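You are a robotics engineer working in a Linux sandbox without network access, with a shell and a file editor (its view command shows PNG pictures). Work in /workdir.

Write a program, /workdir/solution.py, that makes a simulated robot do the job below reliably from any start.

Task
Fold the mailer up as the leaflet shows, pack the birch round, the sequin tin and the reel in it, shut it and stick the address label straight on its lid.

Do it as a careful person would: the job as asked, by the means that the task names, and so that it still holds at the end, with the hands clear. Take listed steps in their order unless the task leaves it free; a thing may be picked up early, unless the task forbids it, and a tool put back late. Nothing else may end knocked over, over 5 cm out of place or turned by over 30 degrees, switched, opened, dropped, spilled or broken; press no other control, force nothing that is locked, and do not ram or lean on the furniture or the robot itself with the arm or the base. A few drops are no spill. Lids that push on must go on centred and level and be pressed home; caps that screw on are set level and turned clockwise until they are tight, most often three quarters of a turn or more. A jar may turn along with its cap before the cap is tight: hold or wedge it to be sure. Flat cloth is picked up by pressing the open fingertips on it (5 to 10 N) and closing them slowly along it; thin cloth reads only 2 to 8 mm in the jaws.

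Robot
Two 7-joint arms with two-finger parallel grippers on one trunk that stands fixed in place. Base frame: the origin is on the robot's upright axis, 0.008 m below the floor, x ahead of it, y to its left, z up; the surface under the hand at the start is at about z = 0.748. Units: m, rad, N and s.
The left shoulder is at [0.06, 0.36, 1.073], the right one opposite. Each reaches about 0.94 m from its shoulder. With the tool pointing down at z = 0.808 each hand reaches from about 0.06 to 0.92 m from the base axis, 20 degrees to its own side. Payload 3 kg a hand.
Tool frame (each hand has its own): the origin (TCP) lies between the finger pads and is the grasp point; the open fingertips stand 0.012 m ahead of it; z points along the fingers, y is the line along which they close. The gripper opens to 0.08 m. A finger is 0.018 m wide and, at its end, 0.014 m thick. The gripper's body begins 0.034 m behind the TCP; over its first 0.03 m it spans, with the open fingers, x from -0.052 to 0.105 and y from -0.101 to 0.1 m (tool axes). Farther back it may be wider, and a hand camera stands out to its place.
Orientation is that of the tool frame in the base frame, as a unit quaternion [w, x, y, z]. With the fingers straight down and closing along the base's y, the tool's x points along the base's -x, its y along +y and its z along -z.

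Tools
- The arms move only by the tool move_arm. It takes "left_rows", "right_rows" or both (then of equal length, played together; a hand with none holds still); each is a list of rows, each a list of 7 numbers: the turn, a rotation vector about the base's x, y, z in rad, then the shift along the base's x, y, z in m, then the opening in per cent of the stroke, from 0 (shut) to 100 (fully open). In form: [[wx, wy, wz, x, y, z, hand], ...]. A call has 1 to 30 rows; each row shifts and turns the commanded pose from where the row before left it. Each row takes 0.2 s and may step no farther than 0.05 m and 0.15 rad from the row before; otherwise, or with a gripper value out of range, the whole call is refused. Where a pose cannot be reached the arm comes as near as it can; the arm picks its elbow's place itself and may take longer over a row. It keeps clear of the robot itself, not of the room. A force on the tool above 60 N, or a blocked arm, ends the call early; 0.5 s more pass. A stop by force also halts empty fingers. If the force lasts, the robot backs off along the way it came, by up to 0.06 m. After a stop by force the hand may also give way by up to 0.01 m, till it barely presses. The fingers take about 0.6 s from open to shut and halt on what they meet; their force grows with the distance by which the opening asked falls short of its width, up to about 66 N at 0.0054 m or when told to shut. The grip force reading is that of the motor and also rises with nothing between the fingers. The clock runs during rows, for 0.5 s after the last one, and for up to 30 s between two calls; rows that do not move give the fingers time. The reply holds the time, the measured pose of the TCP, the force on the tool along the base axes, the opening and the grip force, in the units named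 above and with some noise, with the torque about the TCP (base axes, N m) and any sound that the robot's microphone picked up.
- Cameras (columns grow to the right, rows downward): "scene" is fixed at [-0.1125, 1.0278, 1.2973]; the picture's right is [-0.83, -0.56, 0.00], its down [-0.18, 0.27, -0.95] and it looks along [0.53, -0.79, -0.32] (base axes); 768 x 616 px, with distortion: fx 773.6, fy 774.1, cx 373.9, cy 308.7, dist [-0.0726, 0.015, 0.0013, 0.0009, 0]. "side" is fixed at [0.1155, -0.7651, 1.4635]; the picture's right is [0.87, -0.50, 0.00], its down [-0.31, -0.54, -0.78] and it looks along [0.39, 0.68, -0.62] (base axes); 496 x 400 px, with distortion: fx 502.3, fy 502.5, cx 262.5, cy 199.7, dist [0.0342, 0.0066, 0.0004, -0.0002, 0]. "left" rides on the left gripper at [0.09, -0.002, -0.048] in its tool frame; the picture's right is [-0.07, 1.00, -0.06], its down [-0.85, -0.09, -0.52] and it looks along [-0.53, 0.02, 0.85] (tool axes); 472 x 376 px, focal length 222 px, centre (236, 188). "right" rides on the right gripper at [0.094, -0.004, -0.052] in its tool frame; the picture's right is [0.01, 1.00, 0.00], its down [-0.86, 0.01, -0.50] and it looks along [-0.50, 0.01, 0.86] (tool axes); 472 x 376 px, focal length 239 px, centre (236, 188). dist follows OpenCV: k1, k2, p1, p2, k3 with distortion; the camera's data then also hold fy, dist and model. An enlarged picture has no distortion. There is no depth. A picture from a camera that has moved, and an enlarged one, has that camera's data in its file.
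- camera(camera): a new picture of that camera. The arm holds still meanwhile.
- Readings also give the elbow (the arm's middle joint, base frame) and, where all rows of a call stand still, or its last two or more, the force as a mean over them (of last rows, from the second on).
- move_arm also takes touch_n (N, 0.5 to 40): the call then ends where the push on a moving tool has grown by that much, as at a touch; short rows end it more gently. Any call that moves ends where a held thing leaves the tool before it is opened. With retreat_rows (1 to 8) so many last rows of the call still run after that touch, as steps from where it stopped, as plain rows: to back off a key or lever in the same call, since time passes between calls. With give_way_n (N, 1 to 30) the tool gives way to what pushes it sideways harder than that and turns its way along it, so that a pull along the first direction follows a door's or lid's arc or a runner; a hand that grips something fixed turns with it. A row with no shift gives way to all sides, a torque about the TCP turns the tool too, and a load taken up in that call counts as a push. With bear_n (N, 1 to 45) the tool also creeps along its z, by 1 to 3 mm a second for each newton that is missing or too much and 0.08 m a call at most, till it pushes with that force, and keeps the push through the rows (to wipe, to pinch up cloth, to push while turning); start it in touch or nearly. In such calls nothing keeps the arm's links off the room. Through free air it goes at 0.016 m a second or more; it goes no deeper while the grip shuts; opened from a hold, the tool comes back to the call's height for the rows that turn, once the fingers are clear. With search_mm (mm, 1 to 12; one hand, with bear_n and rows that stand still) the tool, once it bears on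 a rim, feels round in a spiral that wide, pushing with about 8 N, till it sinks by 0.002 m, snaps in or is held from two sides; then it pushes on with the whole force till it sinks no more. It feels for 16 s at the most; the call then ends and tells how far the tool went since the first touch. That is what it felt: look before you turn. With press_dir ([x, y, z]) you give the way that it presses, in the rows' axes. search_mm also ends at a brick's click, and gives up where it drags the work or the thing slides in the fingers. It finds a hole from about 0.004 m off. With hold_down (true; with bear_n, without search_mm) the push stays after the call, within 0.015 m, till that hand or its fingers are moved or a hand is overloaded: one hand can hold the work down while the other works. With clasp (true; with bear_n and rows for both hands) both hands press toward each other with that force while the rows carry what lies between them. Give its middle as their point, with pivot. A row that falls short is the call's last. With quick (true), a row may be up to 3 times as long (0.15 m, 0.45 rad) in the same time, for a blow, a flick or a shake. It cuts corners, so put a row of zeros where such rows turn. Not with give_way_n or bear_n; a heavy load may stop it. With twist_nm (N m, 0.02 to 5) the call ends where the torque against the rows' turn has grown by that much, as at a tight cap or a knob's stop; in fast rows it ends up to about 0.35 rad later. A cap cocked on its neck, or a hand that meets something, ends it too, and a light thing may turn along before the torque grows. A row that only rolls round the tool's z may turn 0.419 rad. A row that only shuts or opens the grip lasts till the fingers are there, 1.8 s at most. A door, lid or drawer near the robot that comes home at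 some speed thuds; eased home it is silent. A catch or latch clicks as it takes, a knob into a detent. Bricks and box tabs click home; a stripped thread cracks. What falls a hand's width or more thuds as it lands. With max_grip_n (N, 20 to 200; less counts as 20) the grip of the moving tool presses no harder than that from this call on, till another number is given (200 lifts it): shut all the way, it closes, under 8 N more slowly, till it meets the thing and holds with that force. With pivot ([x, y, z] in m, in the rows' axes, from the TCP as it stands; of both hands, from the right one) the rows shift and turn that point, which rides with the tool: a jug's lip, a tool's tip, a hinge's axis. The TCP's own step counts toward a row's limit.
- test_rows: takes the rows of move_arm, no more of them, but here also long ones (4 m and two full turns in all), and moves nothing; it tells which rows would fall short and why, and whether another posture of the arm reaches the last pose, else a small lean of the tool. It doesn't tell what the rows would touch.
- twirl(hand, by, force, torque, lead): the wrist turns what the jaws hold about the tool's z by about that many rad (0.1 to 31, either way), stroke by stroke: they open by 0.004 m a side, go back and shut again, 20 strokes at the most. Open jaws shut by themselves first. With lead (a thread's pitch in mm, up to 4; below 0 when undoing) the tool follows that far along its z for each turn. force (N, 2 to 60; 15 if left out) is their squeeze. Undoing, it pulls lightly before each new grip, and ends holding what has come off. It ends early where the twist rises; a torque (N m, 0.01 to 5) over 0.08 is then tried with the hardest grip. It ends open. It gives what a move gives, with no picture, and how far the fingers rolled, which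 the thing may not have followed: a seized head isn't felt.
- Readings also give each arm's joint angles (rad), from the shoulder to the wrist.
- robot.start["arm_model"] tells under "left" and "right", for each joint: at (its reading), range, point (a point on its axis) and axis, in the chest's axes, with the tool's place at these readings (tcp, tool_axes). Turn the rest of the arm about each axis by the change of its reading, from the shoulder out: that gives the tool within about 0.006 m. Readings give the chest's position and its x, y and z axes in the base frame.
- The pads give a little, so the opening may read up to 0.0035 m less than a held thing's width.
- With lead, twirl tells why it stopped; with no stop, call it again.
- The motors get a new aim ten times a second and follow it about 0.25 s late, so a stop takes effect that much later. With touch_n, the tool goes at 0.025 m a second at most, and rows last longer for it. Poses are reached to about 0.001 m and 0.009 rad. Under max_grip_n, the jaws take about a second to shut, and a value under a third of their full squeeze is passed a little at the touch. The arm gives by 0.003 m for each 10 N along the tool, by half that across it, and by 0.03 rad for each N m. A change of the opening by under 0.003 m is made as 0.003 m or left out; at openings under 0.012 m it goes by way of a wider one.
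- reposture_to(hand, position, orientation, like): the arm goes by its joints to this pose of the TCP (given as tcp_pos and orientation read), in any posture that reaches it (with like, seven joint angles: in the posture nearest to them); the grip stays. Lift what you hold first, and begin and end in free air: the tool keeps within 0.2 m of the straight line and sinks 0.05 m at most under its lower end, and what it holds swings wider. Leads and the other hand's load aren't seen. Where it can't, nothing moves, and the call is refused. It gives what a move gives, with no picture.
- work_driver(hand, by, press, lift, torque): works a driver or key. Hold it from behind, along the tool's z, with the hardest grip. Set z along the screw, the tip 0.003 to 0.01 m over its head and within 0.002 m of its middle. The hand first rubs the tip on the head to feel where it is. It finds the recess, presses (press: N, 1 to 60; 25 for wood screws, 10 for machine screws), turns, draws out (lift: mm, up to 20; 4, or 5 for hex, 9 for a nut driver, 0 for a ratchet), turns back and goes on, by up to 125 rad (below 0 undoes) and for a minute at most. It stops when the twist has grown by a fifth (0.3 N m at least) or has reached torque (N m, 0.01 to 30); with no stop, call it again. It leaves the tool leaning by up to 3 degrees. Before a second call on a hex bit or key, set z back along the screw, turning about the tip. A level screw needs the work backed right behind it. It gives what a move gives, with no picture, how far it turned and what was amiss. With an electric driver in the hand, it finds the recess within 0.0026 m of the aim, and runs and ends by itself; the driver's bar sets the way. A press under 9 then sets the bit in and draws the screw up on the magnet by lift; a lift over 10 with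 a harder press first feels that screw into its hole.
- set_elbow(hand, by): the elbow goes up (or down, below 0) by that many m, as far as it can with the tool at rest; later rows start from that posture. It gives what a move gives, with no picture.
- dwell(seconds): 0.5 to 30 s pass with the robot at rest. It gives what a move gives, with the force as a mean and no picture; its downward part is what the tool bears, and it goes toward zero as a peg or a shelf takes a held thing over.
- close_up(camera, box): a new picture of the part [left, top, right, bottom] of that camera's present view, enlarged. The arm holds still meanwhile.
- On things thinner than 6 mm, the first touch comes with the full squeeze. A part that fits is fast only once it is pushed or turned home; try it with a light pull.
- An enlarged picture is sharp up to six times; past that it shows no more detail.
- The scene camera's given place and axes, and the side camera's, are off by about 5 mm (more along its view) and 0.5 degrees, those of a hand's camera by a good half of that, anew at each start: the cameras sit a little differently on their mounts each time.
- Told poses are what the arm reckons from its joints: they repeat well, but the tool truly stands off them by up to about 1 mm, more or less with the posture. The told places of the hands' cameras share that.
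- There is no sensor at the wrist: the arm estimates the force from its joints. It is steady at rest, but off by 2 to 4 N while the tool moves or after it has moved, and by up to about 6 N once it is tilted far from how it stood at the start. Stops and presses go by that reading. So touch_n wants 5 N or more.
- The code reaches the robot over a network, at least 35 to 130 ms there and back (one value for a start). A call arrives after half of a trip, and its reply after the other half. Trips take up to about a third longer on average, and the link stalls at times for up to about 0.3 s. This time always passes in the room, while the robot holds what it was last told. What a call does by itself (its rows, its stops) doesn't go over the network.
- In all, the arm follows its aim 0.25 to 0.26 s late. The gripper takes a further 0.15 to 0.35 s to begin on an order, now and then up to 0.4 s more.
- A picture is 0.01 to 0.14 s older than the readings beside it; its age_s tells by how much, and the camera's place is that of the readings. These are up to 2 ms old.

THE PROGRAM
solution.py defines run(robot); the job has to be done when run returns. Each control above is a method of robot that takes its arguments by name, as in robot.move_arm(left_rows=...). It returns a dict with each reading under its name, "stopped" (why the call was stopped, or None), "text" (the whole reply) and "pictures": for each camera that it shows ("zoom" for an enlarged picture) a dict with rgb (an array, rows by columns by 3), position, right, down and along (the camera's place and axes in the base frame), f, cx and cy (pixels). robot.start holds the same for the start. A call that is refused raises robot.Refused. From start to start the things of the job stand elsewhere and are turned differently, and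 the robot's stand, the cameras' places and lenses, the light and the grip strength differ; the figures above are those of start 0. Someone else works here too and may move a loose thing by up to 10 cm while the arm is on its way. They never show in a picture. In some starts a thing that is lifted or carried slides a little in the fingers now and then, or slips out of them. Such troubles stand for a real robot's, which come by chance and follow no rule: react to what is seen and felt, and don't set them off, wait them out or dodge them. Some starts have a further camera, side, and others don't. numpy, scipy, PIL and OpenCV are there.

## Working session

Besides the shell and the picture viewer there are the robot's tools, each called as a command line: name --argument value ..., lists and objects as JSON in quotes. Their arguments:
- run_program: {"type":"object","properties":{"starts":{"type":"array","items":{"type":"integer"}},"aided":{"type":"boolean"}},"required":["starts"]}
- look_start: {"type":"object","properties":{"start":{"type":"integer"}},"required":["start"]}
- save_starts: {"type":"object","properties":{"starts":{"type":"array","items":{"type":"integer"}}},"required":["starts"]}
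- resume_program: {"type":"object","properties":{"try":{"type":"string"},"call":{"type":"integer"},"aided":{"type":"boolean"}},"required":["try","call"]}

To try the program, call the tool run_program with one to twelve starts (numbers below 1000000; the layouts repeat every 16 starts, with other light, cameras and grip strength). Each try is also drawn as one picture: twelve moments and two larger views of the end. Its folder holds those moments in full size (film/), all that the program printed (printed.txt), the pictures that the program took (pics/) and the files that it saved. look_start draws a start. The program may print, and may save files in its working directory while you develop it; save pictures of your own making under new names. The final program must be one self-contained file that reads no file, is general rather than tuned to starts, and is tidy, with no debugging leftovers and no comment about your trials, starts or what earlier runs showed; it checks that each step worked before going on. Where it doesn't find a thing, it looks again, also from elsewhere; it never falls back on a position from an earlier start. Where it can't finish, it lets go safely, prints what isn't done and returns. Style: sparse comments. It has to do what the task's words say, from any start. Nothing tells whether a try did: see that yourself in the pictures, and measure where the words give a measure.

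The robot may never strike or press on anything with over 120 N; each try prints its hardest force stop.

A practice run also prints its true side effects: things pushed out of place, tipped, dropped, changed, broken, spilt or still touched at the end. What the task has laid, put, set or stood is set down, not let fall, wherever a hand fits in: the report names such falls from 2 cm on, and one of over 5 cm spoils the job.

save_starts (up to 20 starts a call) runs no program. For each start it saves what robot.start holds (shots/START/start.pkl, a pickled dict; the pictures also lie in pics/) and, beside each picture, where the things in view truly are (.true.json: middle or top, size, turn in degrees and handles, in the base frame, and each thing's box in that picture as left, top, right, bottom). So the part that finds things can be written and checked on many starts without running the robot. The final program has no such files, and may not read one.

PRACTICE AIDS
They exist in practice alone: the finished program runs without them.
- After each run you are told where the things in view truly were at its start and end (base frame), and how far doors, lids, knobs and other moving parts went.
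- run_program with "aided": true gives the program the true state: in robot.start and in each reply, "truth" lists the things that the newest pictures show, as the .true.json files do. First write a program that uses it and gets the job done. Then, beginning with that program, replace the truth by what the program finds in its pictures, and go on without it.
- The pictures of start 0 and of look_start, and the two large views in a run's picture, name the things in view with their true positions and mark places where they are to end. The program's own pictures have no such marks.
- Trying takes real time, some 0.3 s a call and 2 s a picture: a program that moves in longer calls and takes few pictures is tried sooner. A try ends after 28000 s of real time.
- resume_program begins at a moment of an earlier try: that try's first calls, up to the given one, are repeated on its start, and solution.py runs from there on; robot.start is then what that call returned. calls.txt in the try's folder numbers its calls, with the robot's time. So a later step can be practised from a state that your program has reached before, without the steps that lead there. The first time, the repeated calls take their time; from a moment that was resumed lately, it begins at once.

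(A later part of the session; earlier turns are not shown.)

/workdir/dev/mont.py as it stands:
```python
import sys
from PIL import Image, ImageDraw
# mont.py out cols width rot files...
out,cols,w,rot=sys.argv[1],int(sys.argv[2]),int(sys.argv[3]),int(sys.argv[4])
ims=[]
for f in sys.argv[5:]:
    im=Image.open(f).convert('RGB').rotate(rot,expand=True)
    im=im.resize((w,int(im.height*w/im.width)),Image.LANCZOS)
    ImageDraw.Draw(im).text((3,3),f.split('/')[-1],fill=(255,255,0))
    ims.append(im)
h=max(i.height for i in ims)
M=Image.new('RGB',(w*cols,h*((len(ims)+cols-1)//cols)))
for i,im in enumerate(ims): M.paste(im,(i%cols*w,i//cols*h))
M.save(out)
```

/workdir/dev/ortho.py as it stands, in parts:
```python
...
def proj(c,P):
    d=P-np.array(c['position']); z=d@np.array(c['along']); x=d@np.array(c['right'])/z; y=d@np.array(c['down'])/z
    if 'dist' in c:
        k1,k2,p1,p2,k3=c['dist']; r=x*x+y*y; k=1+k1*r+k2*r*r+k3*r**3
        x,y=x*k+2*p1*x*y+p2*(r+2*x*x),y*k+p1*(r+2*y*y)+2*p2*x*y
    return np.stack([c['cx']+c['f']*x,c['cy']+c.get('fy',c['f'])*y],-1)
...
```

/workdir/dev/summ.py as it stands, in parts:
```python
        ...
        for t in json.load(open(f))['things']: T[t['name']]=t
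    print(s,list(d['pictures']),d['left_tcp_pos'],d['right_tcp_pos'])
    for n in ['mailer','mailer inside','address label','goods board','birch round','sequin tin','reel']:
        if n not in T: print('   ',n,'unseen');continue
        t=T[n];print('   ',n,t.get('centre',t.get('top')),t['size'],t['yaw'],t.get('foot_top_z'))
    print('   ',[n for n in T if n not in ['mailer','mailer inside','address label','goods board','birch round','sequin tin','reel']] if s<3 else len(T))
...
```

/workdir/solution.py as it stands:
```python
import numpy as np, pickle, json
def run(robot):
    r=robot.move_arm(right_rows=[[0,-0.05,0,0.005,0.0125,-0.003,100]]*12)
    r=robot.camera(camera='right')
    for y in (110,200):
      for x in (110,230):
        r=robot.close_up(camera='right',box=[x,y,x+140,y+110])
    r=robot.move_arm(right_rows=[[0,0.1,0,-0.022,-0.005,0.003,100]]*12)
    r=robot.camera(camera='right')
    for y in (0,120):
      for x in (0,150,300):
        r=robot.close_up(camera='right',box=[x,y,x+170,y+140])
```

View /workdir/v/a.png

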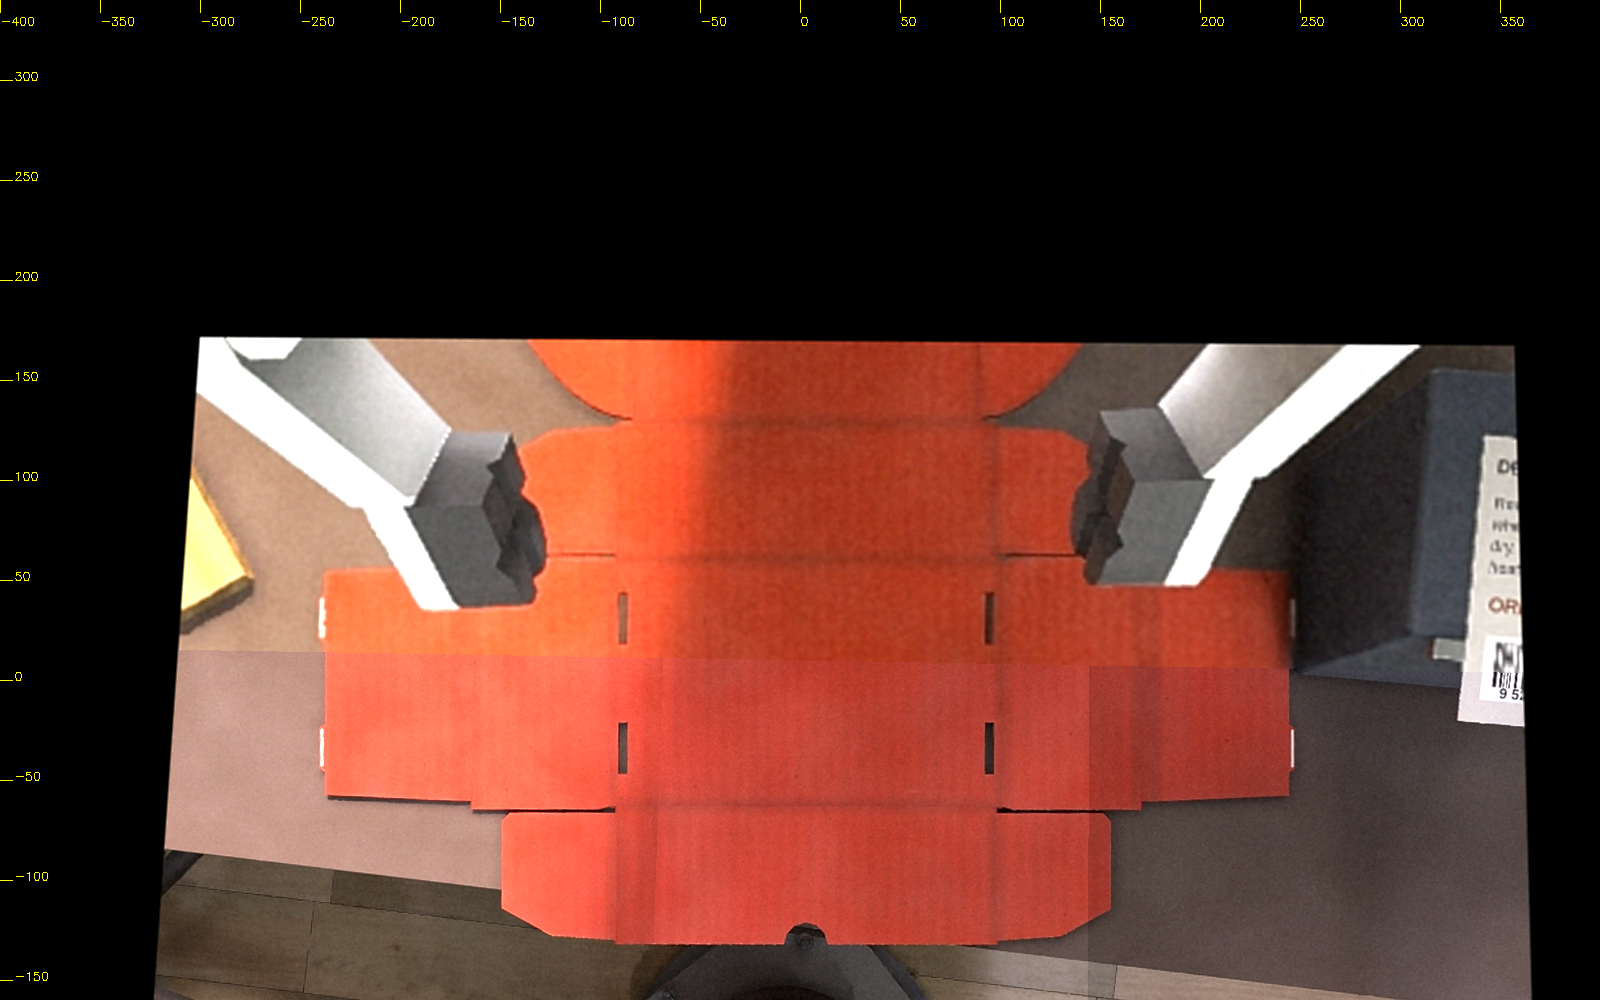

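```bash
cd /workdir; python3 -c "
import numpy,scipy,cv2;print(numpy.__version__,scipy.__version__,cv2.__version__)"; which gcc cc g++
cat > dev/lib0.py <<'E'
import json
import numpy as np
from scipy.spatial.transform import Rotation as Rot

HANDS = ("left", "right")
rad = np.radians
LOG = open("log.txt", "w")
def log(*a):
    print(*a, file=LOG, flush=True)
np.set_printoptions(precision=1, suppress=True, linewidth=200)

def rot(axis, deg):
    return Rot.from_rotvec(rad(deg) * np.eye(3)["xyz".index(axis)]).as_matrix()

class X:
    """Experiment rig; poses are fingertip places in mailer mm."""
    def __init__(s, robot, o=None, yaw=None):
        s.robot = robot; s.r = robot.start; s.T = {}; s.cmd = {}; s.note(s.r)
        for h in HANDS:
            s.cmd[h] = [*s.meas(h), s.r[h + "_gripper_width"] / 0.0008]
        m = s.T.get("mailer")
        s.o = np.array(o if o is not None else [*m["centre"][:2], m["foot_top_z"][0]])
        s.F = rot("z", m["yaw"] if yaw is None else yaw)
    def note(s, r):
        s.fresh = set()
        for t in r.get("truth") or []:
            s.T[t["name"]] = t; s.fresh.add(t["name"])
    def meas(s, h):
        w, x, y, z = s.r[h + "_orientation"]
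        return np.array(s.r[h + "_tcp_pos"]), Rot.from_quat([x, y, z, w]).as_matrix()
    def P(s, x, y, z, yaw=0, rx=0, ry=0, g=0, off=(0, 0, 12)):
        # yaw 0: camera toward mailer -y, jaws along mailer x
        D = np.array([[0, -1, 0], [-1, 0, 0], [0, 0, -1.]])
        R = s.F @ rot("x", rx) @ rot("y", ry) @ rot("z", yaw) @ D
        return [s.o + s.F @ np.array([x, y, z]) / 1e3 - R @ np.array(off) / 1e3, R, g / 0.8]
    def rows(s, h, wps, step):
        out = []; p, R, g = s.cmd[h]
        for q, Q, k in wps:
            w = Rot.from_matrix(Q @ R.T).as_rotvec(); d = q - p
            n = max(1, int(np.ceil(max(np.linalg.norm(d) / (step / 1e3), np.linalg.norm(w) / 0.14) - 1e-6)))
            out += [[*(w / n), *(d / n), float(np.clip(k, 0, 100))]] * n
            p, R, g = q, Q, k
        return out
    def go(s, left=None, right=None, step=40, wait=0, **kw):
        W = {h: (w if isinstance(w[0], list) else [w]) for h, w in zip(HANDS, (left, right)) if w is not None}
        rows = {h: s.rows(h, w, step) for h, w in W.items()}
        n = max(map(len, rows.values())) + wait
        for h in rows:
            rows[h] += [[0] * 6 + [rows[h][-1][6]]] * (n - len(rows[h]))
        for i in range(0, n, 30):
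            s.r = s.robot.move_arm(**{h + "_rows": [list(map(float, r)) for r in rows[h][i:i + 30]] for h in rows}, **kw)
            s.note(s.r)
            extra = [l for l in s.r["text"].split("\n") if not l.startswith(("time", "left", "right", "chest"))]
            if extra: log("   >>", extra)
            if s.r["stopped"] or "bear_n" in kw or "give_way_n" in kw:
                for h in rows: s.cmd[h] = [*s.meas(h), rows[h][-1][6]]
                if s.r["stopped"]: return s.r["stopped"]
        if "bear_n" not in kw and "give_way_n" not in kw:
            for h in W: s.cmd[h] = list(W[h][-1])
    def tip(s, h):
        p, R = s.meas(h)
        return s.F.T @ (p + R[:, 2] * 0.012 - s.o) * 1e3
    def show(s, tag="", hands=HANDS):
        ab = lambda n: "".join(w[0] for w in n.split()[1:]).upper()
        m = s.T["mailer"]
        c = s.F.T @ (np.array(m["centre"]) - s.o) * 1e3
        log(tag, *[f"{h[0]}{s.tip(h)} F{s.F.T @ s.r[h + '_wrist_force']} w{s.r[h + '_gripper_width'] * 1e3:.1f}" for h in hands],
            f"M{c.round().astype(int)} {m['yaw']:.0f} t{m['tilt']}", " ".join(f"{ab(n)}={s.T[n]['now']:.0f}" for n in sorted(s.fresh) if "now" in s.T[n] and abs(s.T[n]['now']) > 0.4))
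    def pic(s, cam, box=None):
        r = s.robot.camera(camera=cam) if box is None else s.robot.close_up(camera=cam, box=box)
        s.note(r); return r
    def zoom(s, cam, x=0, y=0, z=40, size=450):
        c = s.robot.start["pictures"].get(cam) or s.__dict__.setdefault("cams", {}).get(cam)
        if c is None:
            c = s.cams[cam] = s.pic(cam)["pictures"][cam]
        d = s.o + s.F @ np.array([x, y, z]) / 1e3 - c["position"]; k = c["f"] / (d @ c["along"])
        u, v, a = c["cx"] + k * d @ c["right"], c["cy"] + k * d @ c["down"], k * size / 2e3
        H, W = c["rgb"].shape[:2]
        return s.pic(cam, [int(max(0, u - a)), int(max(0, v - a * .8)), int(min(W, u + a)), int(min(H, v + a * .8))])
E
cat > dev/mk.sh <<'E'
#!/bin/bash
cd /workdir; cat dev/lib0.py - > solution.py
E
chmod +x dev/mk.sh; dev/mk.sh <<'E'
def run(robot):
    x=X(robot); P=x.P
    x.go(left=P(-80,20,60,-90,ry=-15),right=P(50,-150,60,90)); x.show('above')
    x.go(left=P(-80,20,15,-90,ry=-15),right=P(50,-160,12,90),wait=2); x.show('above')
    x.go(right=P(50,-160,-8,90),step=1,touch_n=6); x.show('touch'); log(x.r['text'])
    x.go(right=x.cmd['right'],wait=2); x.show('still')
    z=x.tip('right')[2]
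    x.go(right=P(50,-160,z+5,90),wait=2); x.show('up5')
    for k in (3,2,1,0,-1,-2,-2,5):
        x.go(right=P(50,-160,z+k,90),wait=2); x.show('z%+d'%k)
    x.go(left=P(-80,20,8,-90,ry=-15))
    x.go(left=x.cmd['left'],wait=8,bear_n=12,hold_down=True); x.show('hold')
    x.go(right=P(50,-150,z+2,90),wait=2); x.show('low')
    for y in range(-148,-138):
        x.go(right=P(50,y,z+2,90),wait=2); x.show('y%d'%y)
        if abs((x.F.T@x.r['right_wrist_force'])[1])>6: break
    x.zoom('side',50,-135,10,100); x.zoom('scene',50,-135,10,100)
    y0=y
    for a in (3,6,10,15,20,25,30):
        x.go(right=P(50,y0+69*(1-np.cos(rad(a))),z+2+69*np.sin(rad(a)),90),step=3,wait=2); x.show('a%d'%a)
    x.zoom('side',50,-135,30,200); x.zoom('scene',50,-135,30,200)
    x.go(right=P(50,y0-20,40,90),wait=2); x.show('off')
    l=x.F.T@(np.array(x.T['address label']['centre'])-x.o)*1e3
    x.zoom('side',*l,200); x.zoom('scene',*l,200)
E
```

```text
2.3.5 1.16.1 4.12.0which: no gcc in (/usr/local/sbin:/usr/local/bin:/usr/sbin:/usr/bin:/sbin:/bin)
which: no cc in (/usr/local/sbin:/usr/local/bin:/usr/sbin:/usr/bin:/sbin:/bin)
which: no g++ in (/usr/local/sbin:/usr/local/bin:/usr/sbin:/usr/bin:/sbin:/bin)
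```

run_program --starts '[15]' --aided true

```text
start 15: the program ran to its end; ended at 49 s after 40 calls; force stops 0; side effects: post box is still touched; picture: runs/004_start15/film.png
truly, at the start (base frame, m): mailer middle [0.535, 0.011, 0.737], turned -101.0 degrees; birch round middle [0.753, 0.504, 0.753], turned 36.0 degrees; mailer inside top [0.539, 0.011, 0.738], turned -101.0 degrees; sequin tin middle [0.683, 0.457, 0.753], turned -76.0 degrees; reel middle [0.652, 0.407, 0.752], turned 69.0 degrees; address label middle [0.629, -0.325, 0.81], turned -79.0 degrees; mailer front wall middle [0.441, 0.029, 0.737], turned to 0.0 degrees (shut 90.0, open 0.0); mailer right front ear middle [0.419, -0.091, 0.737], turned to -0.0 degrees (shut 90.0, open 0.0); mailer right outer wall middle [0.51, -0.119, 0.737], turned to 0.0 degrees (shut 90.0, open 0.0); mailer right wall top middle [0.503, -0.157, 0.737], turned to 0.0 degrees (shut 90.0, open 0.0); mailer back wall middle [0.629, -0.007, 0.737], turned to -0.0 degrees (shut 90.0, open 0.0); mailer right back ear middle [0.605, -0.127, 0.737], turned to 0.0 degrees (shut 90.0, open 0.0); goods board middle [0.71, 0.456, 0.74], turned -42.0 degrees; mailer right inner wall middle [0.496, -0.193, 0.737], turned to 0.0 degrees (shut 90.0, open 0.0); mailer left front ear middle [0.464, 0.149, 0.737], turned to -0.0 degrees (shut 90.0, open 0.0); mailer left inner wall middle [0.573, 0.216, 0.737], turned to 0.0 degrees (shut 90.0, open 0.0)
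truly, at the end (base frame, m): mailer middle [0.539, 0.01, 0.737], turned -99.0 degrees; birch round middle [0.753, 0.504, 0.753], turned 36.0 degrees; mailer inside top [0.543, 0.009, 0.738], turned -99.0 degrees; sequin tin middle [0.683, 0.457, 0.753], turned -76.0 degrees; reel middle [0.652, 0.407, 0.752], turned 69.0 degrees; address label middle [0.629, -0.325, 0.81], turned -79.0 degrees; mailer left outer wall middle [0.559, 0.141, 0.737], turned to 0.4 degrees (shut 90.0, open 0.0); mailer left back ear middle [0.651, 0.116, 0.737], turned to 0.7 degrees (shut 90.0, open 0.0); mailer left wall top middle [0.565, 0.178, 0.737], turned to 0.1 degrees (shut 90.0, open 0.0); mailer front wall middle [0.444, 0.024, 0.737], turned to 1.2 degrees (shut 90.0, open 0.0); mailer back wall middle [0.634, -0.005, 0.737], turned to -0.0 degrees (shut 90.0, open 0.0); mailer right front ear middle [0.427, -0.097, 0.737], turned to 0.2 degrees (shut 90.0, open 0.0); mailer left front ear middle [0.464, 0.145, 0.738], turned to 0.6 degrees (shut 90.0, open 0.0); mailer left inner wall middle [0.571, 0.215, 0.738], turned to 0.1 degrees (shut 90.0, open 0.0); mailer left lid wing middle [0.745, 0.092, 0.737], turned to 1.0 degrees (shut 90.0, open 0.0); mailer lid middle [0.727, -0.02, 0.737], turned to 0.2 degrees (shut 90.0, open 0.0)
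truly, parts that move: mailer front wall turns from 90 (shut) to 0 (open) degrees: 0 at the start, 0 to 14 on the way, 1.2 at the end; mailer right front ear turns from 90 (shut) to 0 (open) degrees: -0 at the start, -0 to 0.2 on the way, 0.2 at the end; mailer right outer wall turns from 90 (shut) to 0 (open) degrees: 0 at the start, 0 to 0 on the way, -0 at the end; mailer right wall top turns from 90 (shut) to 0 (open) degrees: 0 at the start, 0 to 0 on the way, 0 at the end; mailer back wall turns from 90 (shut) to 0 (open) degrees: -0 at the start, -0 to 0.9 on the way, -0 at the end; mailer right back ear turns from 90 (shut) to 0 (open) degrees: 0 at the start, 0 to 0 on the way, 0 at the end; mailer right inner wall turns from 90 (shut) to 0 (open) degrees: 0 at the start, 0 to 0 on the way, 0 at the end; mailer left front ear turns from 90 (shut) to 0 (open) degrees: -0 at the start, -0 to 4.1 on the way, 0.6 at the end
```

```bash
cd /workdir; cat > dev/last.sh <<'E'
#!/bin/bash
# prints the newest try's log and makes a montage of its zooms
cd /workdir; D=$(ls -d runs/* | sort -V | tail -1); echo $D; cat $D/log.txt; tail -5 $D/printed.txt; tail -1 $D/calls.txt
F=$(ls $D/pics/*.png | grep -v /000_ | grep -E "${3:-.}"); [ -n "$F" ] && python3 dev/mont.py v/a.png ${1:-3} ${2:-500} 0 $F; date
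E
chmod +x dev/last.sh; dev/last.sh
```

```text
runs/004_start15
above l[-80.1  19.7  60. ] F[-2.9 -0.5 -1.1] w0.0 r[  50.2 -150.5   59.8] F[-0.8  1.7  0.7] w0.0 M[0 0 2] -101 t0 
above l[-80.2  19.4  14.6] F[-2.2 -0.2 -0.2] w0.0 r[  49.9 -160.6   11.9] F[-1.   1.2  1.4] w0.0 M[0 0 2] -101 t0 
touch l[-80.3  19.4  14.6] F[-2.2 -0.3 -0.2] w0.0 r[  49.9 -160.6   -7.7] F[-1.   2.   1.6] w0.0 M[0 0 2] -101 t0 
time: 9.1
left_tcp_pos: [0.5699, 0.0892, 0.7612]
left_orientation: [0.084, 0.765, 0.63, -0.1]
left_wrist_force: [0.1, 2.2, -0.2]
left_moment: [-0.25, 0.08, 0.05]
left_gripper_width: 0.0
left_gripper_force: 48.6
left_joint angles: [0.08, 0.661, 0.361, 2.119, 0.113, 0.347, -1.504]
left_elbow: [0.3118, 0.3101, 1.2751]
right_tcp_pos: [0.3678, -0.0073, 0.7393]
right_orientation: [-0.001, -0.636, 0.772, -0.001]
right_wrist_force: [2.2, 0.6, 1.6]
right_moment: [-0.19, 0.25, 0.03]
right_gripper_width: 0.0
right_gripper_force: 49.2
right_joint angles: [0.67, 0.52, 0.126, 2.429, -0.312, 0.208, -0.291]
right_elbow: [0.2321, -0.2101, 1.306]
right joints allow a turn about the tool's z of: [3.491, -4.014]
chest position: [-0.0001, 0.0001, 1.0731]
chest axes: [[1.0, 0.0, 0.0], [0.0, 1.0, 0.0], [0.0, 0.0, 1.0]]
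still l[-80.3  19.4  14.6] F[-2.1 -0.2 -0.2] w0.0 r[  49.9 -160.6   -7.6] F[-1.   2.   1.6] w0.0 M[0 0 2] -101 t0 
up5 l[-80.3  19.4  14.6] F[-2.1 -0.3 -0.3] w0.0 r[  50.1 -160.6   -2.9] F[-0.4  0.5  0.9] w0.0 M[0 0 2] -101 t0 
z+3 l[-80.3  19.4  14.6] F[-2.2 -0.3 -0.2] w0.0 r[  49.8 -160.6   -4.6] F[-0.1  0.8  0.5] w0.0 M[0 0 2] -101 t0 
z+2 l[-80.3  19.4  14.6] F[-2.1 -0.3 -0.2] w0.0 r[  49.8 -160.7   -5.5] F[-0.3  1.4  2.1] w0.0 M[0 0 2] -101 t0 
z+1 l[-80.3  19.4  14.6] F[-2.2 -0.3 -0.2] w0.0 r[  49.7 -160.6   -6.6] F[-1.   1.8  2.6] w0.0 M[0 0 2] -101 t0 
z+0 l[-80.3  19.4  14.6] F[-2.1 -0.2 -0.3] w0.0 r[  49.9 -160.5   -7.7] F[-1.5  1.4  2.9] w0.0 M[0 0 2] -101 t0 
z-1 l[-80.3  19.4  14.6] F[-2.1 -0.3 -0.2] w0.0 r[  49.8 -160.8   -8.7] F[-2.1  2.2  2.5] w0.0 M[0 0 2] -101 t0 
z-2 l[-80.3  19.4  14.6] F[-2.1 -0.3 -0.2] w0.0 r[  49.7 -160.8   -9.6] F[-1.   2.8  1.6] w0.0 M[0 0 2] -101 t0 
z-2 l[-80.3  19.4  14.6] F[-2.2 -0.3 -0.2] w0.0 r[  49.7 -160.8   -9.6] F[-1.   2.8  1.6] w0.0 M[0 0 2] -101 t0 
z+5 l[-80.3  19.4  14.6] F[-2.2 -0.3 -0.2] w0.0 r[  50.  -160.7   -2.4] F[-1.   3.4  0.7] w0.0 M[0 0 2] -101 t0 
hold l[-79.2  19.8   5.2] F[-5.1 -4.1 11.2] w0.0 r[  50.  -160.8   -2.3] F[-1.   3.5  0.7] w0.0 M[0 0 2] -101 t0 
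low l[-79.2  19.8   5.2] F[-4.8 -3.9 11. ] w0.0 r[  50.6 -150.7   -5.7] F[-0.5  1.   1.8] w0.0 M[0 0 2] -101 t0 
y-148 l[-79.2  19.8   5.2] F[-4.9 -3.9 11. ] w0.0 r[  50.7 -149.    -5.7] F[-0.9  0.3  2.9] w0.0 M[0 0 2] -101 t0 
y-147 l[-79.2  19.8   5.2] F[-4.9 -3.9 11.1] w0.0 r[  49.9 -147.5   -5.2] F[-0.3  1.1  2.7] w0.0 M[0 0 2] -101 t0 
y-146 l[-79.2  19.8   5.2] F[-4.7 -3.9 11. ] w0.0 r[  49.9 -146.6   -5.2] F[-0.1  1.3  1.9] w0.0 M[0 0 2] -101 t0 
y-145 l[-79.1  19.8   5.2] F[-4.8 -3.8 11.1] w0.0 r[  50.  -145.8   -5. ] F[-0.6  0.4  1.9] w0.0 M[0 0 2] -101 t0 
y-144 l[-79.1  19.8   5.2] F[-4.8 -3.7 11. ] w0.0 r[  50.  -144.6   -5.4] F[-0.9 -0.1  2.2] w0.0 M[0 0 2] -101 t0 
y-143 l[-79.1  19.8   5.2] F[-4.7 -3.8 11. ] w0.0 r[  50.2 -143.8   -5.5] F[-0.1 -0.4  1.8] w0.0 M[0 0 2] -101 t0 
y-142 l[-79.1  19.9   5.2] F[-4.6 -3.4 10.7] w0.0 r[  50.2 -143.5   -5.5] F[ 0.1 -3.2  1.9] w0.0 M[0 0 2] -101 t0 
y-141 l[-79.1  20.    5.2] F[-4.4 -2.9 10.7] w0.0 r[  50.6 -142.8   -5.5] F[ 1.6 -3.8  2.3] w0.0 M[0 0 2] -100 t0 
y-140 l[-79.1  20.    5.2] F[-4.4 -2.6 10.5] w0.0 r[  50.6 -142.6   -5.5] F[ 3.2 -5.4  3.1] w0.0 M[0 0 2] -100 t0 
y-139 l[-79.1  20.3   5.2] F[-4.9 -2.4 12.1] w0.0 r[  51.  -141.9   -5.4] F[ 3.  -6.6  3.9] w0.0 M[0 1 2] -100 t0 
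a3 l[-78.8  20.3   5.5] F[-4.6 -2.  11.8] w0.0 r[  51.3 -141.2   -2.8] F[ 1.9 -5.   0.6] w0.0 M[0 1 2] -100 t0 FW=2
a6 l[-78.8  20.4   5.5] F[-4.8 -1.7 11.6] w0.0 r[  51.7 -140.7   -0.1] F[ 3.1 -3.3 -0.8] w0.0 M[0 2 2] -100 t0 FW=4
a10 l[-78.8  20.6   5.6] F[-4.4 -1.5 11.9] w0.0 r[  51.6 -139.5    5.5] F[ 2.8 -1.7 -1.5] w0.0 M[0 2 3] -100 t1 FW=7 LBE=1 LLW=1 LOW=1
a15 l[-78.7  20.9   5.9] F[-4.3 -1.1 12.5] w0.0 r[  51.9 -138.8   11. ] F[ 2.5 -2.5 -0.3] w0.0 M[1 2 6] -100 t2 FW=9 LBE=2 LFE=2 LLW=2 LOW=2
a20 l[-78.7  21.2   6.4] F[-2.4  0.8 10.9] w0.0 r[  52.  -137.    16.6] F[ 1.9 -4.   0.1] w0.0 M[0 3 9] -99 t4 FW=10 LBE=4 LFE=3 LLW=3 LOW=4
a25 l[-78.8  21.4   6.7] F[-2.3  1.1 11.5] w0.0 r[  51.8 -135.5   22.6] F[ 3.5 -5.2 -1.6] w0.0 M[ 0  4 11] -99 t5 BW=1 FW=12 LBE=5 LFE=4 LLW=3 LOW=5
a30 l[-79.   21.8   6.7] F[-2.3  2.1 11.6] w0.0 r[  51.9 -133.4   27.2] F[ 5.7 -7.3  1.9] w0.0 M[ 0  5 12] -99 t6 BW=1 FW=14 LBE=6 LFE=4 LLW=4 LOW=6
off l[-79.   20.6   5.5] F[-5.1 -1.4 12. ] w0.0 r[  49.7 -159.4   40.3] F[-1.5  1.2  2.4] w0.0 M[0 4 2] -99 t0 FW=1 LBE=1 LFE=1 LLW=1
40 48.6 s close_up
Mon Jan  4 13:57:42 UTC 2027
```

View /workdir/v/a.png

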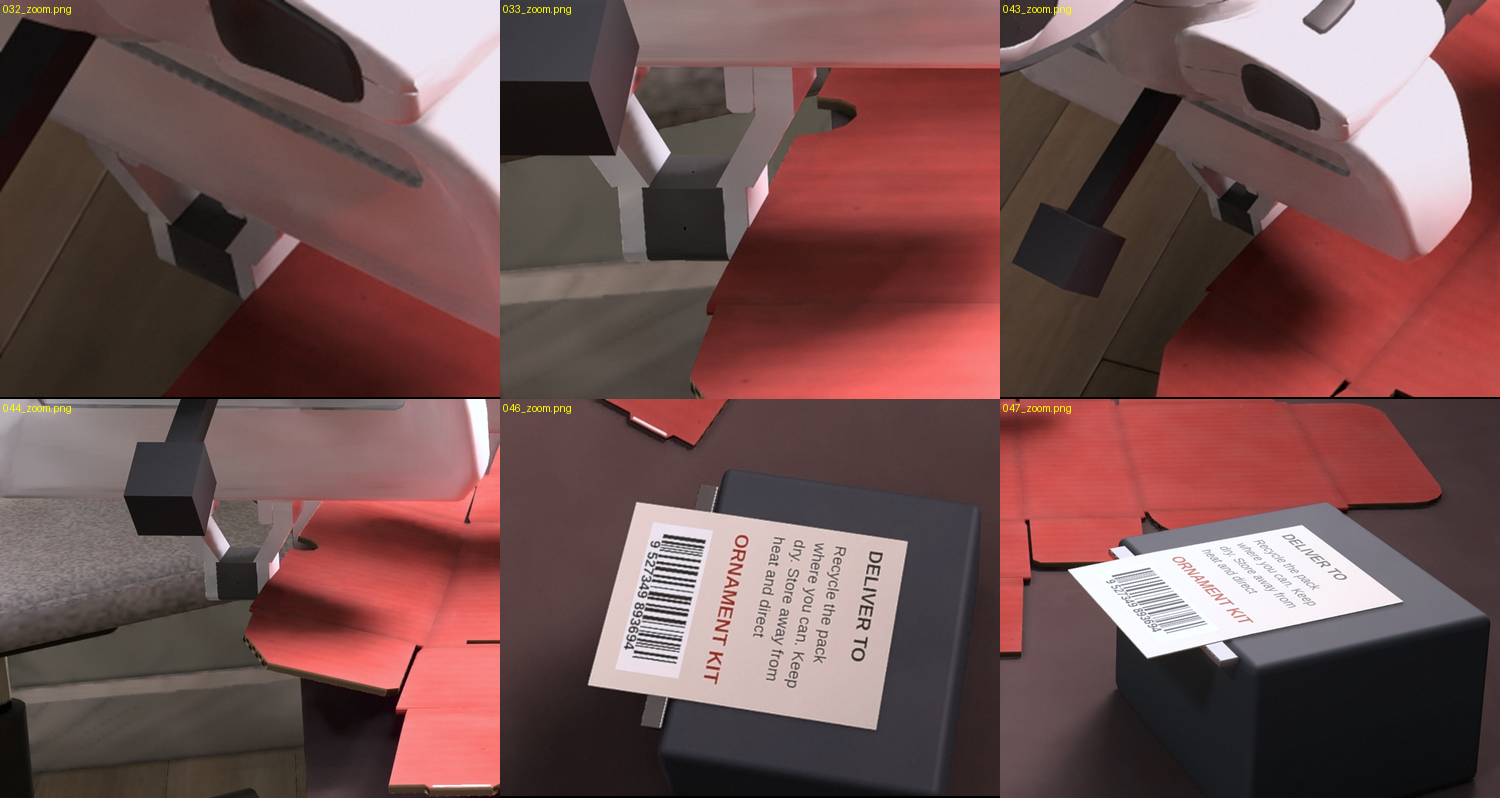

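```bash
cd /workdir; dev/mk.sh <<'E'
def run(robot):
    x=X(robot); P=x.P
    x.go(left=[P(-80,10,150,-90,g=80),P(-80,10,60,-179,g=80)],right=P(70,-160,60,90)); x.show('above')
    x.go(left=P(-80,10,7,-179,g=80),right=P(70,-150,-3,90),wait=2); x.show('above')
    x.go(left=x.cmd['left'],wait=8,bear_n=25,hold_down=True); x.show('hold')
    def at(a,r=68.5,lo=3):
        return P(70,-61.5-r*np.cos(rad(a))-13,r*np.sin(rad(a))-lo,90)
    x.go(right=at(0),step=3,wait=2); x.show('0')
    for a in (10,20,30,40,50):
        x.go(right=at(a,lo=3+a/10),step=6,wait=2); x.show('a%d'%a,['right'])
    x.go(right=at(40,100),wait=2); x.show('off',['right'])
    x.go(right=[at(0,90),at(0,60),at(25,60),at(50,62,8),at(70,68,10)],step=10,wait=2); x.show('70',['right'])
    x.go(right=[at(50,62,8),at(25,60)],step=10,wait=2); x.show('off',['right'])
    x.go(right=[at(50,62,8),at(70,68,10),at(90,68,10)],step=10,wait=2); x.show('90',['right'])
    x.go(right=[at(70,68,10),at(40,62,8)],step=10,wait=2); x.show('off',['right'])
    x.go(right=[at(70,68,10),at(90,68,10),at(110,60,0)],step=10,wait=2); x.show('110',['right'])
    x.go(right=[at(70,68,10),at(50,62,8)],step=10,wait=2); x.show('off',['right'])
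    x.go(right=[at(70,68,10),at(90,68,10),at(110,60,0),at(130,60,0)],step=10,wait=2); x.show('130',['right'])
    x.zoom('side',0,-40,60,400); x.zoom('scene',0,-40,60,400)
    x.go(right=[at(110,60,0),at(70,68,10),at(50,62,8)],step=10,wait=2); x.show('off',['right'])
    for i in range(3):
        x.r=robot.dwell(seconds=20); x.note(x.r); x.show('dwell',['right'])
    x.zoom('side',0,-40,60,400); x.zoom('scene',0,-40,60,400)
E
```

```text
(no output)
```

run_program --starts '[15]' --aided true

```text
start 15: the program ran to its end; ended at 105 s after 25 calls; force stops 0; side effects: post box is still touched; post box left side is still touched; picture: runs/005_start15/film.png
truly, at the start (base frame, m): mailer middle [0.535, 0.011, 0.737], turned -101.0 degrees; birch round middle [0.753, 0.504, 0.753], turned 36.0 degrees; mailer inside top [0.539, 0.011, 0.738], turned -101.0 degrees; sequin tin middle [0.683, 0.457, 0.753], turned -76.0 degrees; reel middle [0.652, 0.407, 0.752], turned 69.0 degrees; address label middle [0.629, -0.325, 0.81], turned -79.0 degrees; mailer front wall middle [0.441, 0.029, 0.737], turned to 0.0 degrees (shut 90.0, open 0.0); mailer right front ear middle [0.419, -0.091, 0.737], turned to -0.0 degrees (shut 90.0, open 0.0); mailer right outer wall middle [0.51, -0.119, 0.737], turned to 0.0 degrees (shut 90.0, open 0.0); mailer right wall top middle [0.503, -0.157, 0.737], turned to 0.0 degrees (shut 90.0, open 0.0); mailer back wall middle [0.629, -0.007, 0.737], turned to -0.0 degrees (shut 90.0, open 0.0); mailer right back ear middle [0.605, -0.127, 0.737], turned to 0.0 degrees (shut 90.0, open 0.0); goods board middle [0.71, 0.456, 0.74], turned -42.0 degrees; mailer right inner wall middle [0.496, -0.193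, 0.737], turned to 0.0 degrees (shut 90.0, open 0.0); mailer left front ear middle [0.464, 0.149, 0.737], turned to -0.0 degrees (shut 90.0, open 0.0); mailer left inner wall middle [0.573, 0.216, 0.737], turned to 0.0 degrees (shut 90.0, open 0.0)
truly, at the end (base frame, m): mailer middle [0.541, 0.012, 0.737], turned -97.0 degrees; birch round middle [0.753, 0.504, 0.753], turned 36.0 degrees; mailer inside top [0.545, 0.012, 0.738], turned -97.0 degrees; sequin tin middle [0.683, 0.457, 0.753], turned -76.0 degrees; reel middle [0.652, 0.407, 0.752], turned 69.0 degrees; address label middle [0.629, -0.325, 0.81], turned -79.0 degrees; mailer left outer wall middle [0.557, 0.144, 0.737], turned to -0.0 degrees (shut 90.0, open 0.0); mailer right front ear middle [0.449, -0.101, 0.765], turned to -0.0 degrees (shut 90.0, open 0.0); mailer front wall middle [0.463, 0.021, 0.766], turned to 59.0 degrees (shut 90.0, open 0.0); mailer left back ear middle [0.65, 0.123, 0.737], turned to 0.0 degrees (shut 90.0, open 0.0); mailer left wall top middle [0.561, 0.182, 0.737], turned to 0.3 degrees (shut 90.0, open 0.0); mailer left front ear middle [0.477, 0.143, 0.765], turned to -0.3 degrees (shut 90.0, open 0.0); mailer back wall middle [0.637, 0.001, 0.737], turned to 0.0 degrees (shut 90.0, open 0.0); mailer left inner wall middle [0.565, 0.219, 0.737], turned to -0.0 degrees (shut 90.0, open 0.0); mailer right outer wall middle [0.526, -0.12, 0.737], turned to 0.0 degrees (shut 90.0, open 0.0); mailer right wall top middle [0.522, -0.158, 0.737], turned to -0.0 degrees (shut 90.0, open 0.0)
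truly, parts that move: mailer front wall turns from 90 (shut) to 0 (open) degrees: 0 at the start, 0 to 112.7 on the way, 59 at the end; mailer right front ear turns from 90 (shut) to 0 (open) degrees: -0 at the start, -0 to -0 on the way, -0 at the end; mailer right outer wall turns from 90 (shut) to 0 (open) degrees: 0 at the start, 0 to 0 on the way, 0 at the end; mailer right wall top turns from 90 (shut) to 0 (open) degrees: 0 at the start, 0 to 0 on the way, -0 at the end; mailer back wall turns from 90 (shut) to 0 (open) degrees: -0 at the start, -0 to -0 on the way, 0 at the end; mailer right back ear turns from 90 (shut) to 0 (open) degrees: 0 at the start, 0 to 0 on the way, 0 at the end; mailer right inner wall turns from 90 (shut) to 0 (open) degrees: 0 at the start, 0 to 0 on the way, 0 at the end; mailer left front ear turns from 90 (shut) to 0 (open) degrees: -0 at the start, -0.3 to -0 on the way, -0.3 at the end
```

```bash
cd /workdir; dev/last.sh 2 600
```

```text
runs/005_start15
above l[-79.7   9.7  60.3] F[-1.7  0.8  0. ] w80.0 r[  70.8 -159.8   60.2] F[-0.1  2.   2.3] w0.0 M[0 0 2] -101 t0 
above l[-80.4   9.    6.8] F[-2.4  1.9 -0.5] w80.0 r[  70.6 -150.1   -2.8] F[-0.8 -0.2  1.1] w0.0 M[0 0 2] -101 t0 
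hold l[-80.5   9.2   3.1] F[-9.7 -7.5 24.6] w80.0 r[  70.6 -150.5   -2.5] F[-0.8  0.1  0.6] w0.0 M[0 0 2] -101 t0 
0 l[-80.5   9.2   3.1] F[-9.6 -7.4 24.4] w80.0 r[  70.4 -143.6   -2.7] F[ 0.2 -2.1  0.7] w0.0 M[0 0 2] -101 t0 
a10 r[  70.7 -142.4    7.7] F[ 0.5 -1.2 -1.7] w0.0 M[0 0 2] -101 t0 FW=9
a20 r[  70.9 -140.1   16.7] F[ 1.3 -2.3 -1.9] w0.0 M[0 0 2] -101 t0 FW=16
a30 r[  71.  -136.1   27. ] F[ 0.9 -2.7  0.5] w0.0 M[0 0 2] -101 t0 FW=25
a40 r[  71.3 -130.    36.5] F[ 2.3 -6.9  1.2] w0.0 M[0 0 2] -100 t0 FW=34
a50 r[  71.  -121.8   45.8] F[  3.8 -10.1   6. ] w0.0 M[0 0 2] -100 t0 FW=44
off r[  70.4 -151.4   60.9] F[-0.5 -0.1  2.7] w0.0 M[0 1 2] -100 t0 FW=17
70 r[ 71.1 -98.5  53. ] F[-0.9 -1.4  0.2] w0.0 M[-1  4  2] -100 t0 FW=66
off r[  70.8 -129.7   22.7] F[0.8 0.2 2.1] w0.0 M[-1  4  2] -100 t0 FW=29
90 r[ 70.  -75.8  58.7] F[-2.6 -1.3  2.3] w0.0 M[-1  4  2] -100 t0 FW=85
off r[  70.1 -122.4   32. ] F[-0.3  0.5  3.9] w0.0 M[-1  4  2] -100 t0 FW=41
110 r[ 69.5 -55.9  57.6] F[-2.6 -4.5  1.7] w0.0 M[-1  4  2] -100 t0 FW=105
off r[  70.5 -114.7   39.5] F[-1.7  1.2  2. ] w0.0 M[-1  4  2] -100 t0 FW=52
130 r[ 69.6 -41.2  53.8] F[  4.6 -17.5  22.7] w0.0 M[-2  7  2] -97 t0 FW=113
off r[  70.5 -114.9   40.1] F[-1.6  0.8  2.6] w0.0 M[-2  7  2] -97 t0 FW=59
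dwell r[  70.5 -114.9   40.1] F[-1.7  0.9  2.7] w0.0 M[-2  7  2] -97 t0 FW=59
dwell r[  70.5 -114.9   40.1] F[-1.7  0.8  2.8] w0.0 M[-2  7  2] -97 t0 FW=59
dwell r[  70.5 -114.9   40.1] F[-1.7  0.7  2.8] w0.0 M[-2  6  2] -97 t0 FW=59
25 104.9 s close_up
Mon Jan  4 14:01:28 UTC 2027
```

View /workdir/v/a.png

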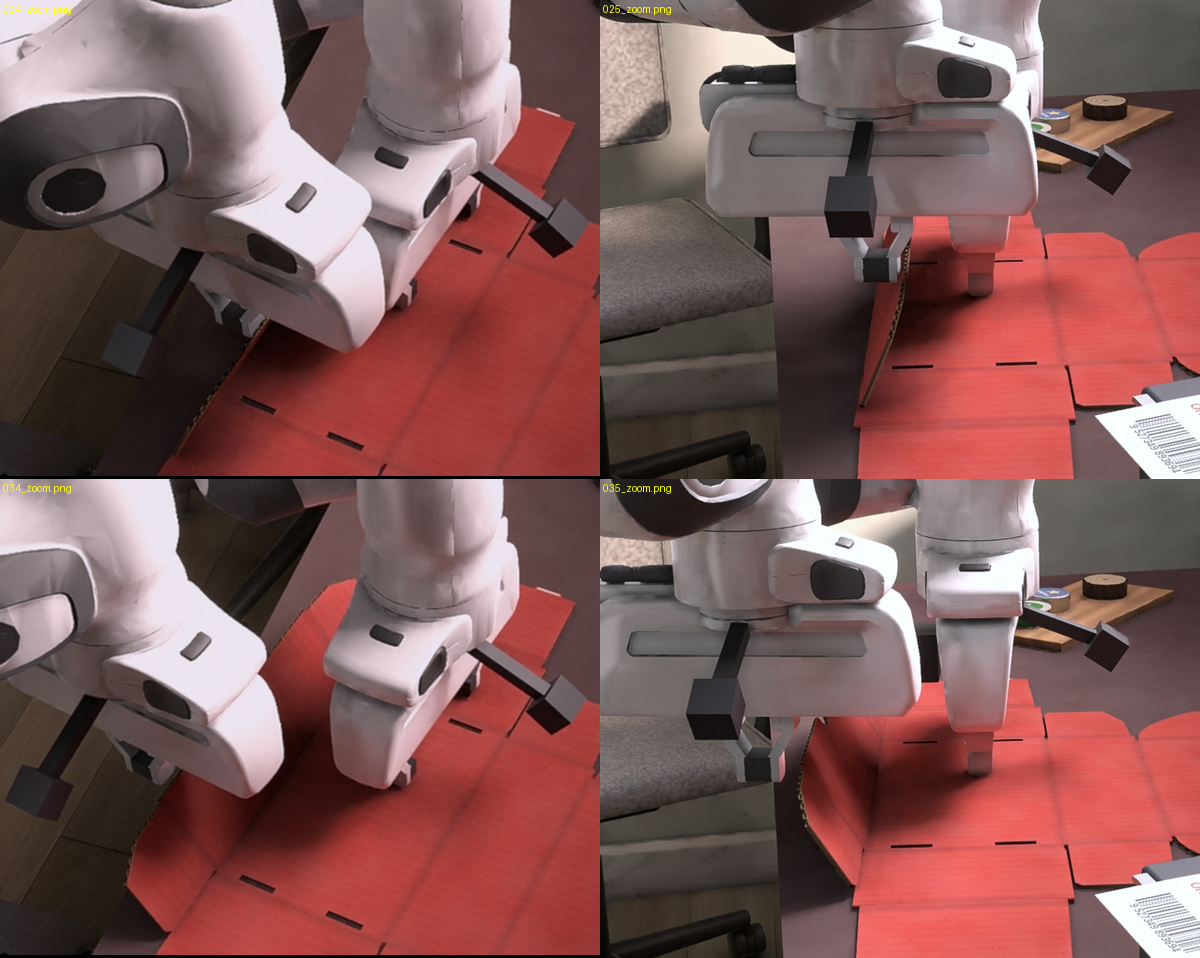

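```bash
cd /workdir; dev/mk.sh <<'E'
def run(robot):
    x=X(robot); P=x.P
    x.go(left=[P(-90,45,150,-90,g=80),P(-90,45,60,-179,g=80)],right=P(70,-160,60,90))
    x.go(left=P(-90,45,7,-179,rx=-12,g=80),right=P(70,-150,-3,90),wait=2)
    x.go(left=x.cmd['left'],wait=8,bear_n=25,hold_down=True); x.show('hold')
    def at(a,r=68.5,lo=3):
        return P(70,-61.5-r*np.cos(rad(a))-13,r*np.sin(rad(a))-lo,90)
    def dw(t):
        x.r=robot.dwell(seconds=t); x.note(x.r); x.show('dwell%g'%t,['right'])
    x.go(right=at(0),step=3)
    x.go(right=[at(a,lo=3+a/20) for a in (10,20,30,40,50)],step=10)
    up=[at(70,68,10),at(95,68,10)]; dn=[at(70,68,10),at(40,66,8)]
    for t in (0,0,0,2,10,30):
        x.go(right=up,step=15); x.show('90',['right'])
        if t: dw(t)
        x.go(right=dn,step=15,wait=2); x.show('off',['right'])
    x.go(right=up,step=15)
    for a in (110,120,130,140,150):
        x.go(right=at(a,58,0),step=5,wait=2); x.show('a%d'%a,['right'])
        if np.linalg.norm(x.r['right_wrist_force'])>15: break
    x.zoom('scene',0,-40,60,400)
    dw(10)
    x.go(right=[at(100,60,0)]+dn,step=15,wait=2); x.show('off',['right'])
    dw(30)
E
```

```text
(no output)
```

run_program --starts '[15]' --aided true

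```text
start 15: the program ran to its end; ended at 131 s after 30 calls; force stops 0; side effects: post box is still touched; post box left side is still touched; picture: runs/006_start15/film.png
truly, at the start (base frame, m): mailer middle [0.535, 0.011, 0.737], turned -101.0 degrees; birch round middle [0.753, 0.504, 0.753], turned 36.0 degrees; mailer inside top [0.539, 0.011, 0.738], turned -101.0 degrees; sequin tin middle [0.683, 0.457, 0.753], turned -76.0 degrees; reel middle [0.652, 0.407, 0.752], turned 69.0 degrees; address label middle [0.629, -0.325, 0.81], turned -79.0 degrees; mailer front wall middle [0.441, 0.029, 0.737], turned to 0.0 degrees (shut 90.0, open 0.0); mailer right front ear middle [0.419, -0.091, 0.737], turned to -0.0 degrees (shut 90.0, open 0.0); mailer right outer wall middle [0.51, -0.119, 0.737], turned to 0.0 degrees (shut 90.0, open 0.0); mailer right wall top middle [0.503, -0.157, 0.737], turned to 0.0 degrees (shut 90.0, open 0.0); mailer back wall middle [0.629, -0.007, 0.737], turned to -0.0 degrees (shut 90.0, open 0.0); mailer right back ear middle [0.605, -0.127, 0.737], turned to 0.0 degrees (shut 90.0, open 0.0); goods board middle [0.71, 0.456, 0.74], turned -42.0 degrees; mailer right inner wall middle [0.496, -0.193, 0.737], turned to 0.0 degrees (shut 90.0, open 0.0); mailer left front ear middle [0.464, 0.149, 0.737], turned to -0.0 degrees (shut 90.0, open 0.0); mailer left inner wall middle [0.573, 0.216, 0.737], turned to 0.0 degrees (shut 90.0, open 0.0)
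truly, at the end (base frame, m): mailer middle [0.538, 0.009, 0.737], turned -100.0 degrees; birch round middle [0.753, 0.504, 0.753], turned 36.0 degrees; mailer inside top [0.542, 0.009, 0.738], turned -100.0 degrees; sequin tin middle [0.683, 0.457, 0.753], turned -76.0 degrees; reel middle [0.652, 0.407, 0.752], turned 69.0 degrees; address label middle [0.629, -0.325, 0.81], turned -79.0 degrees; mailer left back ear middle [0.652, 0.114, 0.737], turned to 0.0 degrees (shut 90.0, open 0.0); mailer left outer wall middle [0.56, 0.141, 0.737], turned to -0.0 degrees (shut 90.0, open 0.0); mailer right front ear middle [0.449, -0.099, 0.77], turned to -12.9 degrees (shut 90.0, open 0.0); mailer front wall middle [0.475, 0.02, 0.771], turned to 87.2 degrees (shut 90.0, open 0.0); mailer left wall top middle [0.566, 0.178, 0.737], turned to 0.1 degrees (shut 90.0, open 0.0); mailer back wall middle [0.633, -0.007, 0.737], turned to 0.0 degrees (shut 90.0, open 0.0); mailer left front ear middle [0.49, 0.141, 0.77], turned to -12.9 degrees (shut 90.0, open 0.0); mailer left inner wall middle [0.573, 0.215, 0.737], turned to -0.0 degrees (shut 90.0, open 0.0); mailer left lid wing middle [0.745, 0.089, 0.737], turned to 0.0 degrees (shut 90.0, open 0.0); mailer right outer wall middle [0.515, -0.122, 0.737], turned to 0.0 degrees (shut 90.0, open 0.0)
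truly, parts that move: mailer front wall turns from 90 (shut) to 0 (open) degrees: 0 at the start, 0 to 146.7 on the way, 87.2 at the end; mailer right front ear turns from 90 (shut) to 0 (open) degrees: -0 at the start, -27.9 to -0 on the way, -12.9 at the end; mailer right outer wall turns from 90 (shut) to 0 (open) degrees: 0 at the start, 0 to 0.6 on the way, 0 at the end; mailer right wall top turns from 90 (shut) to 0 (open) degrees: 0 at the start, 0 to 0 on the way, 0 at the end; mailer back wall turns from 90 (shut) to 0 (open) degrees: -0 at the start, -0 to 0.9 on the way, 0 at the end; mailer right back ear turns from 90 (shut) to 0 (open) degrees: 0 at the start, 0 to 0 on the way, 0 at the end; mailer right inner wall turns from 90 (shut) to 0 (open) degrees: 0 at the start, 0 to 0 on the way, 0 at the end; mailer left front ear turns from 90 (shut) to 0 (open) degrees: -0 at the start, -27.9 to -0 on the way, -12.9 at the end
```

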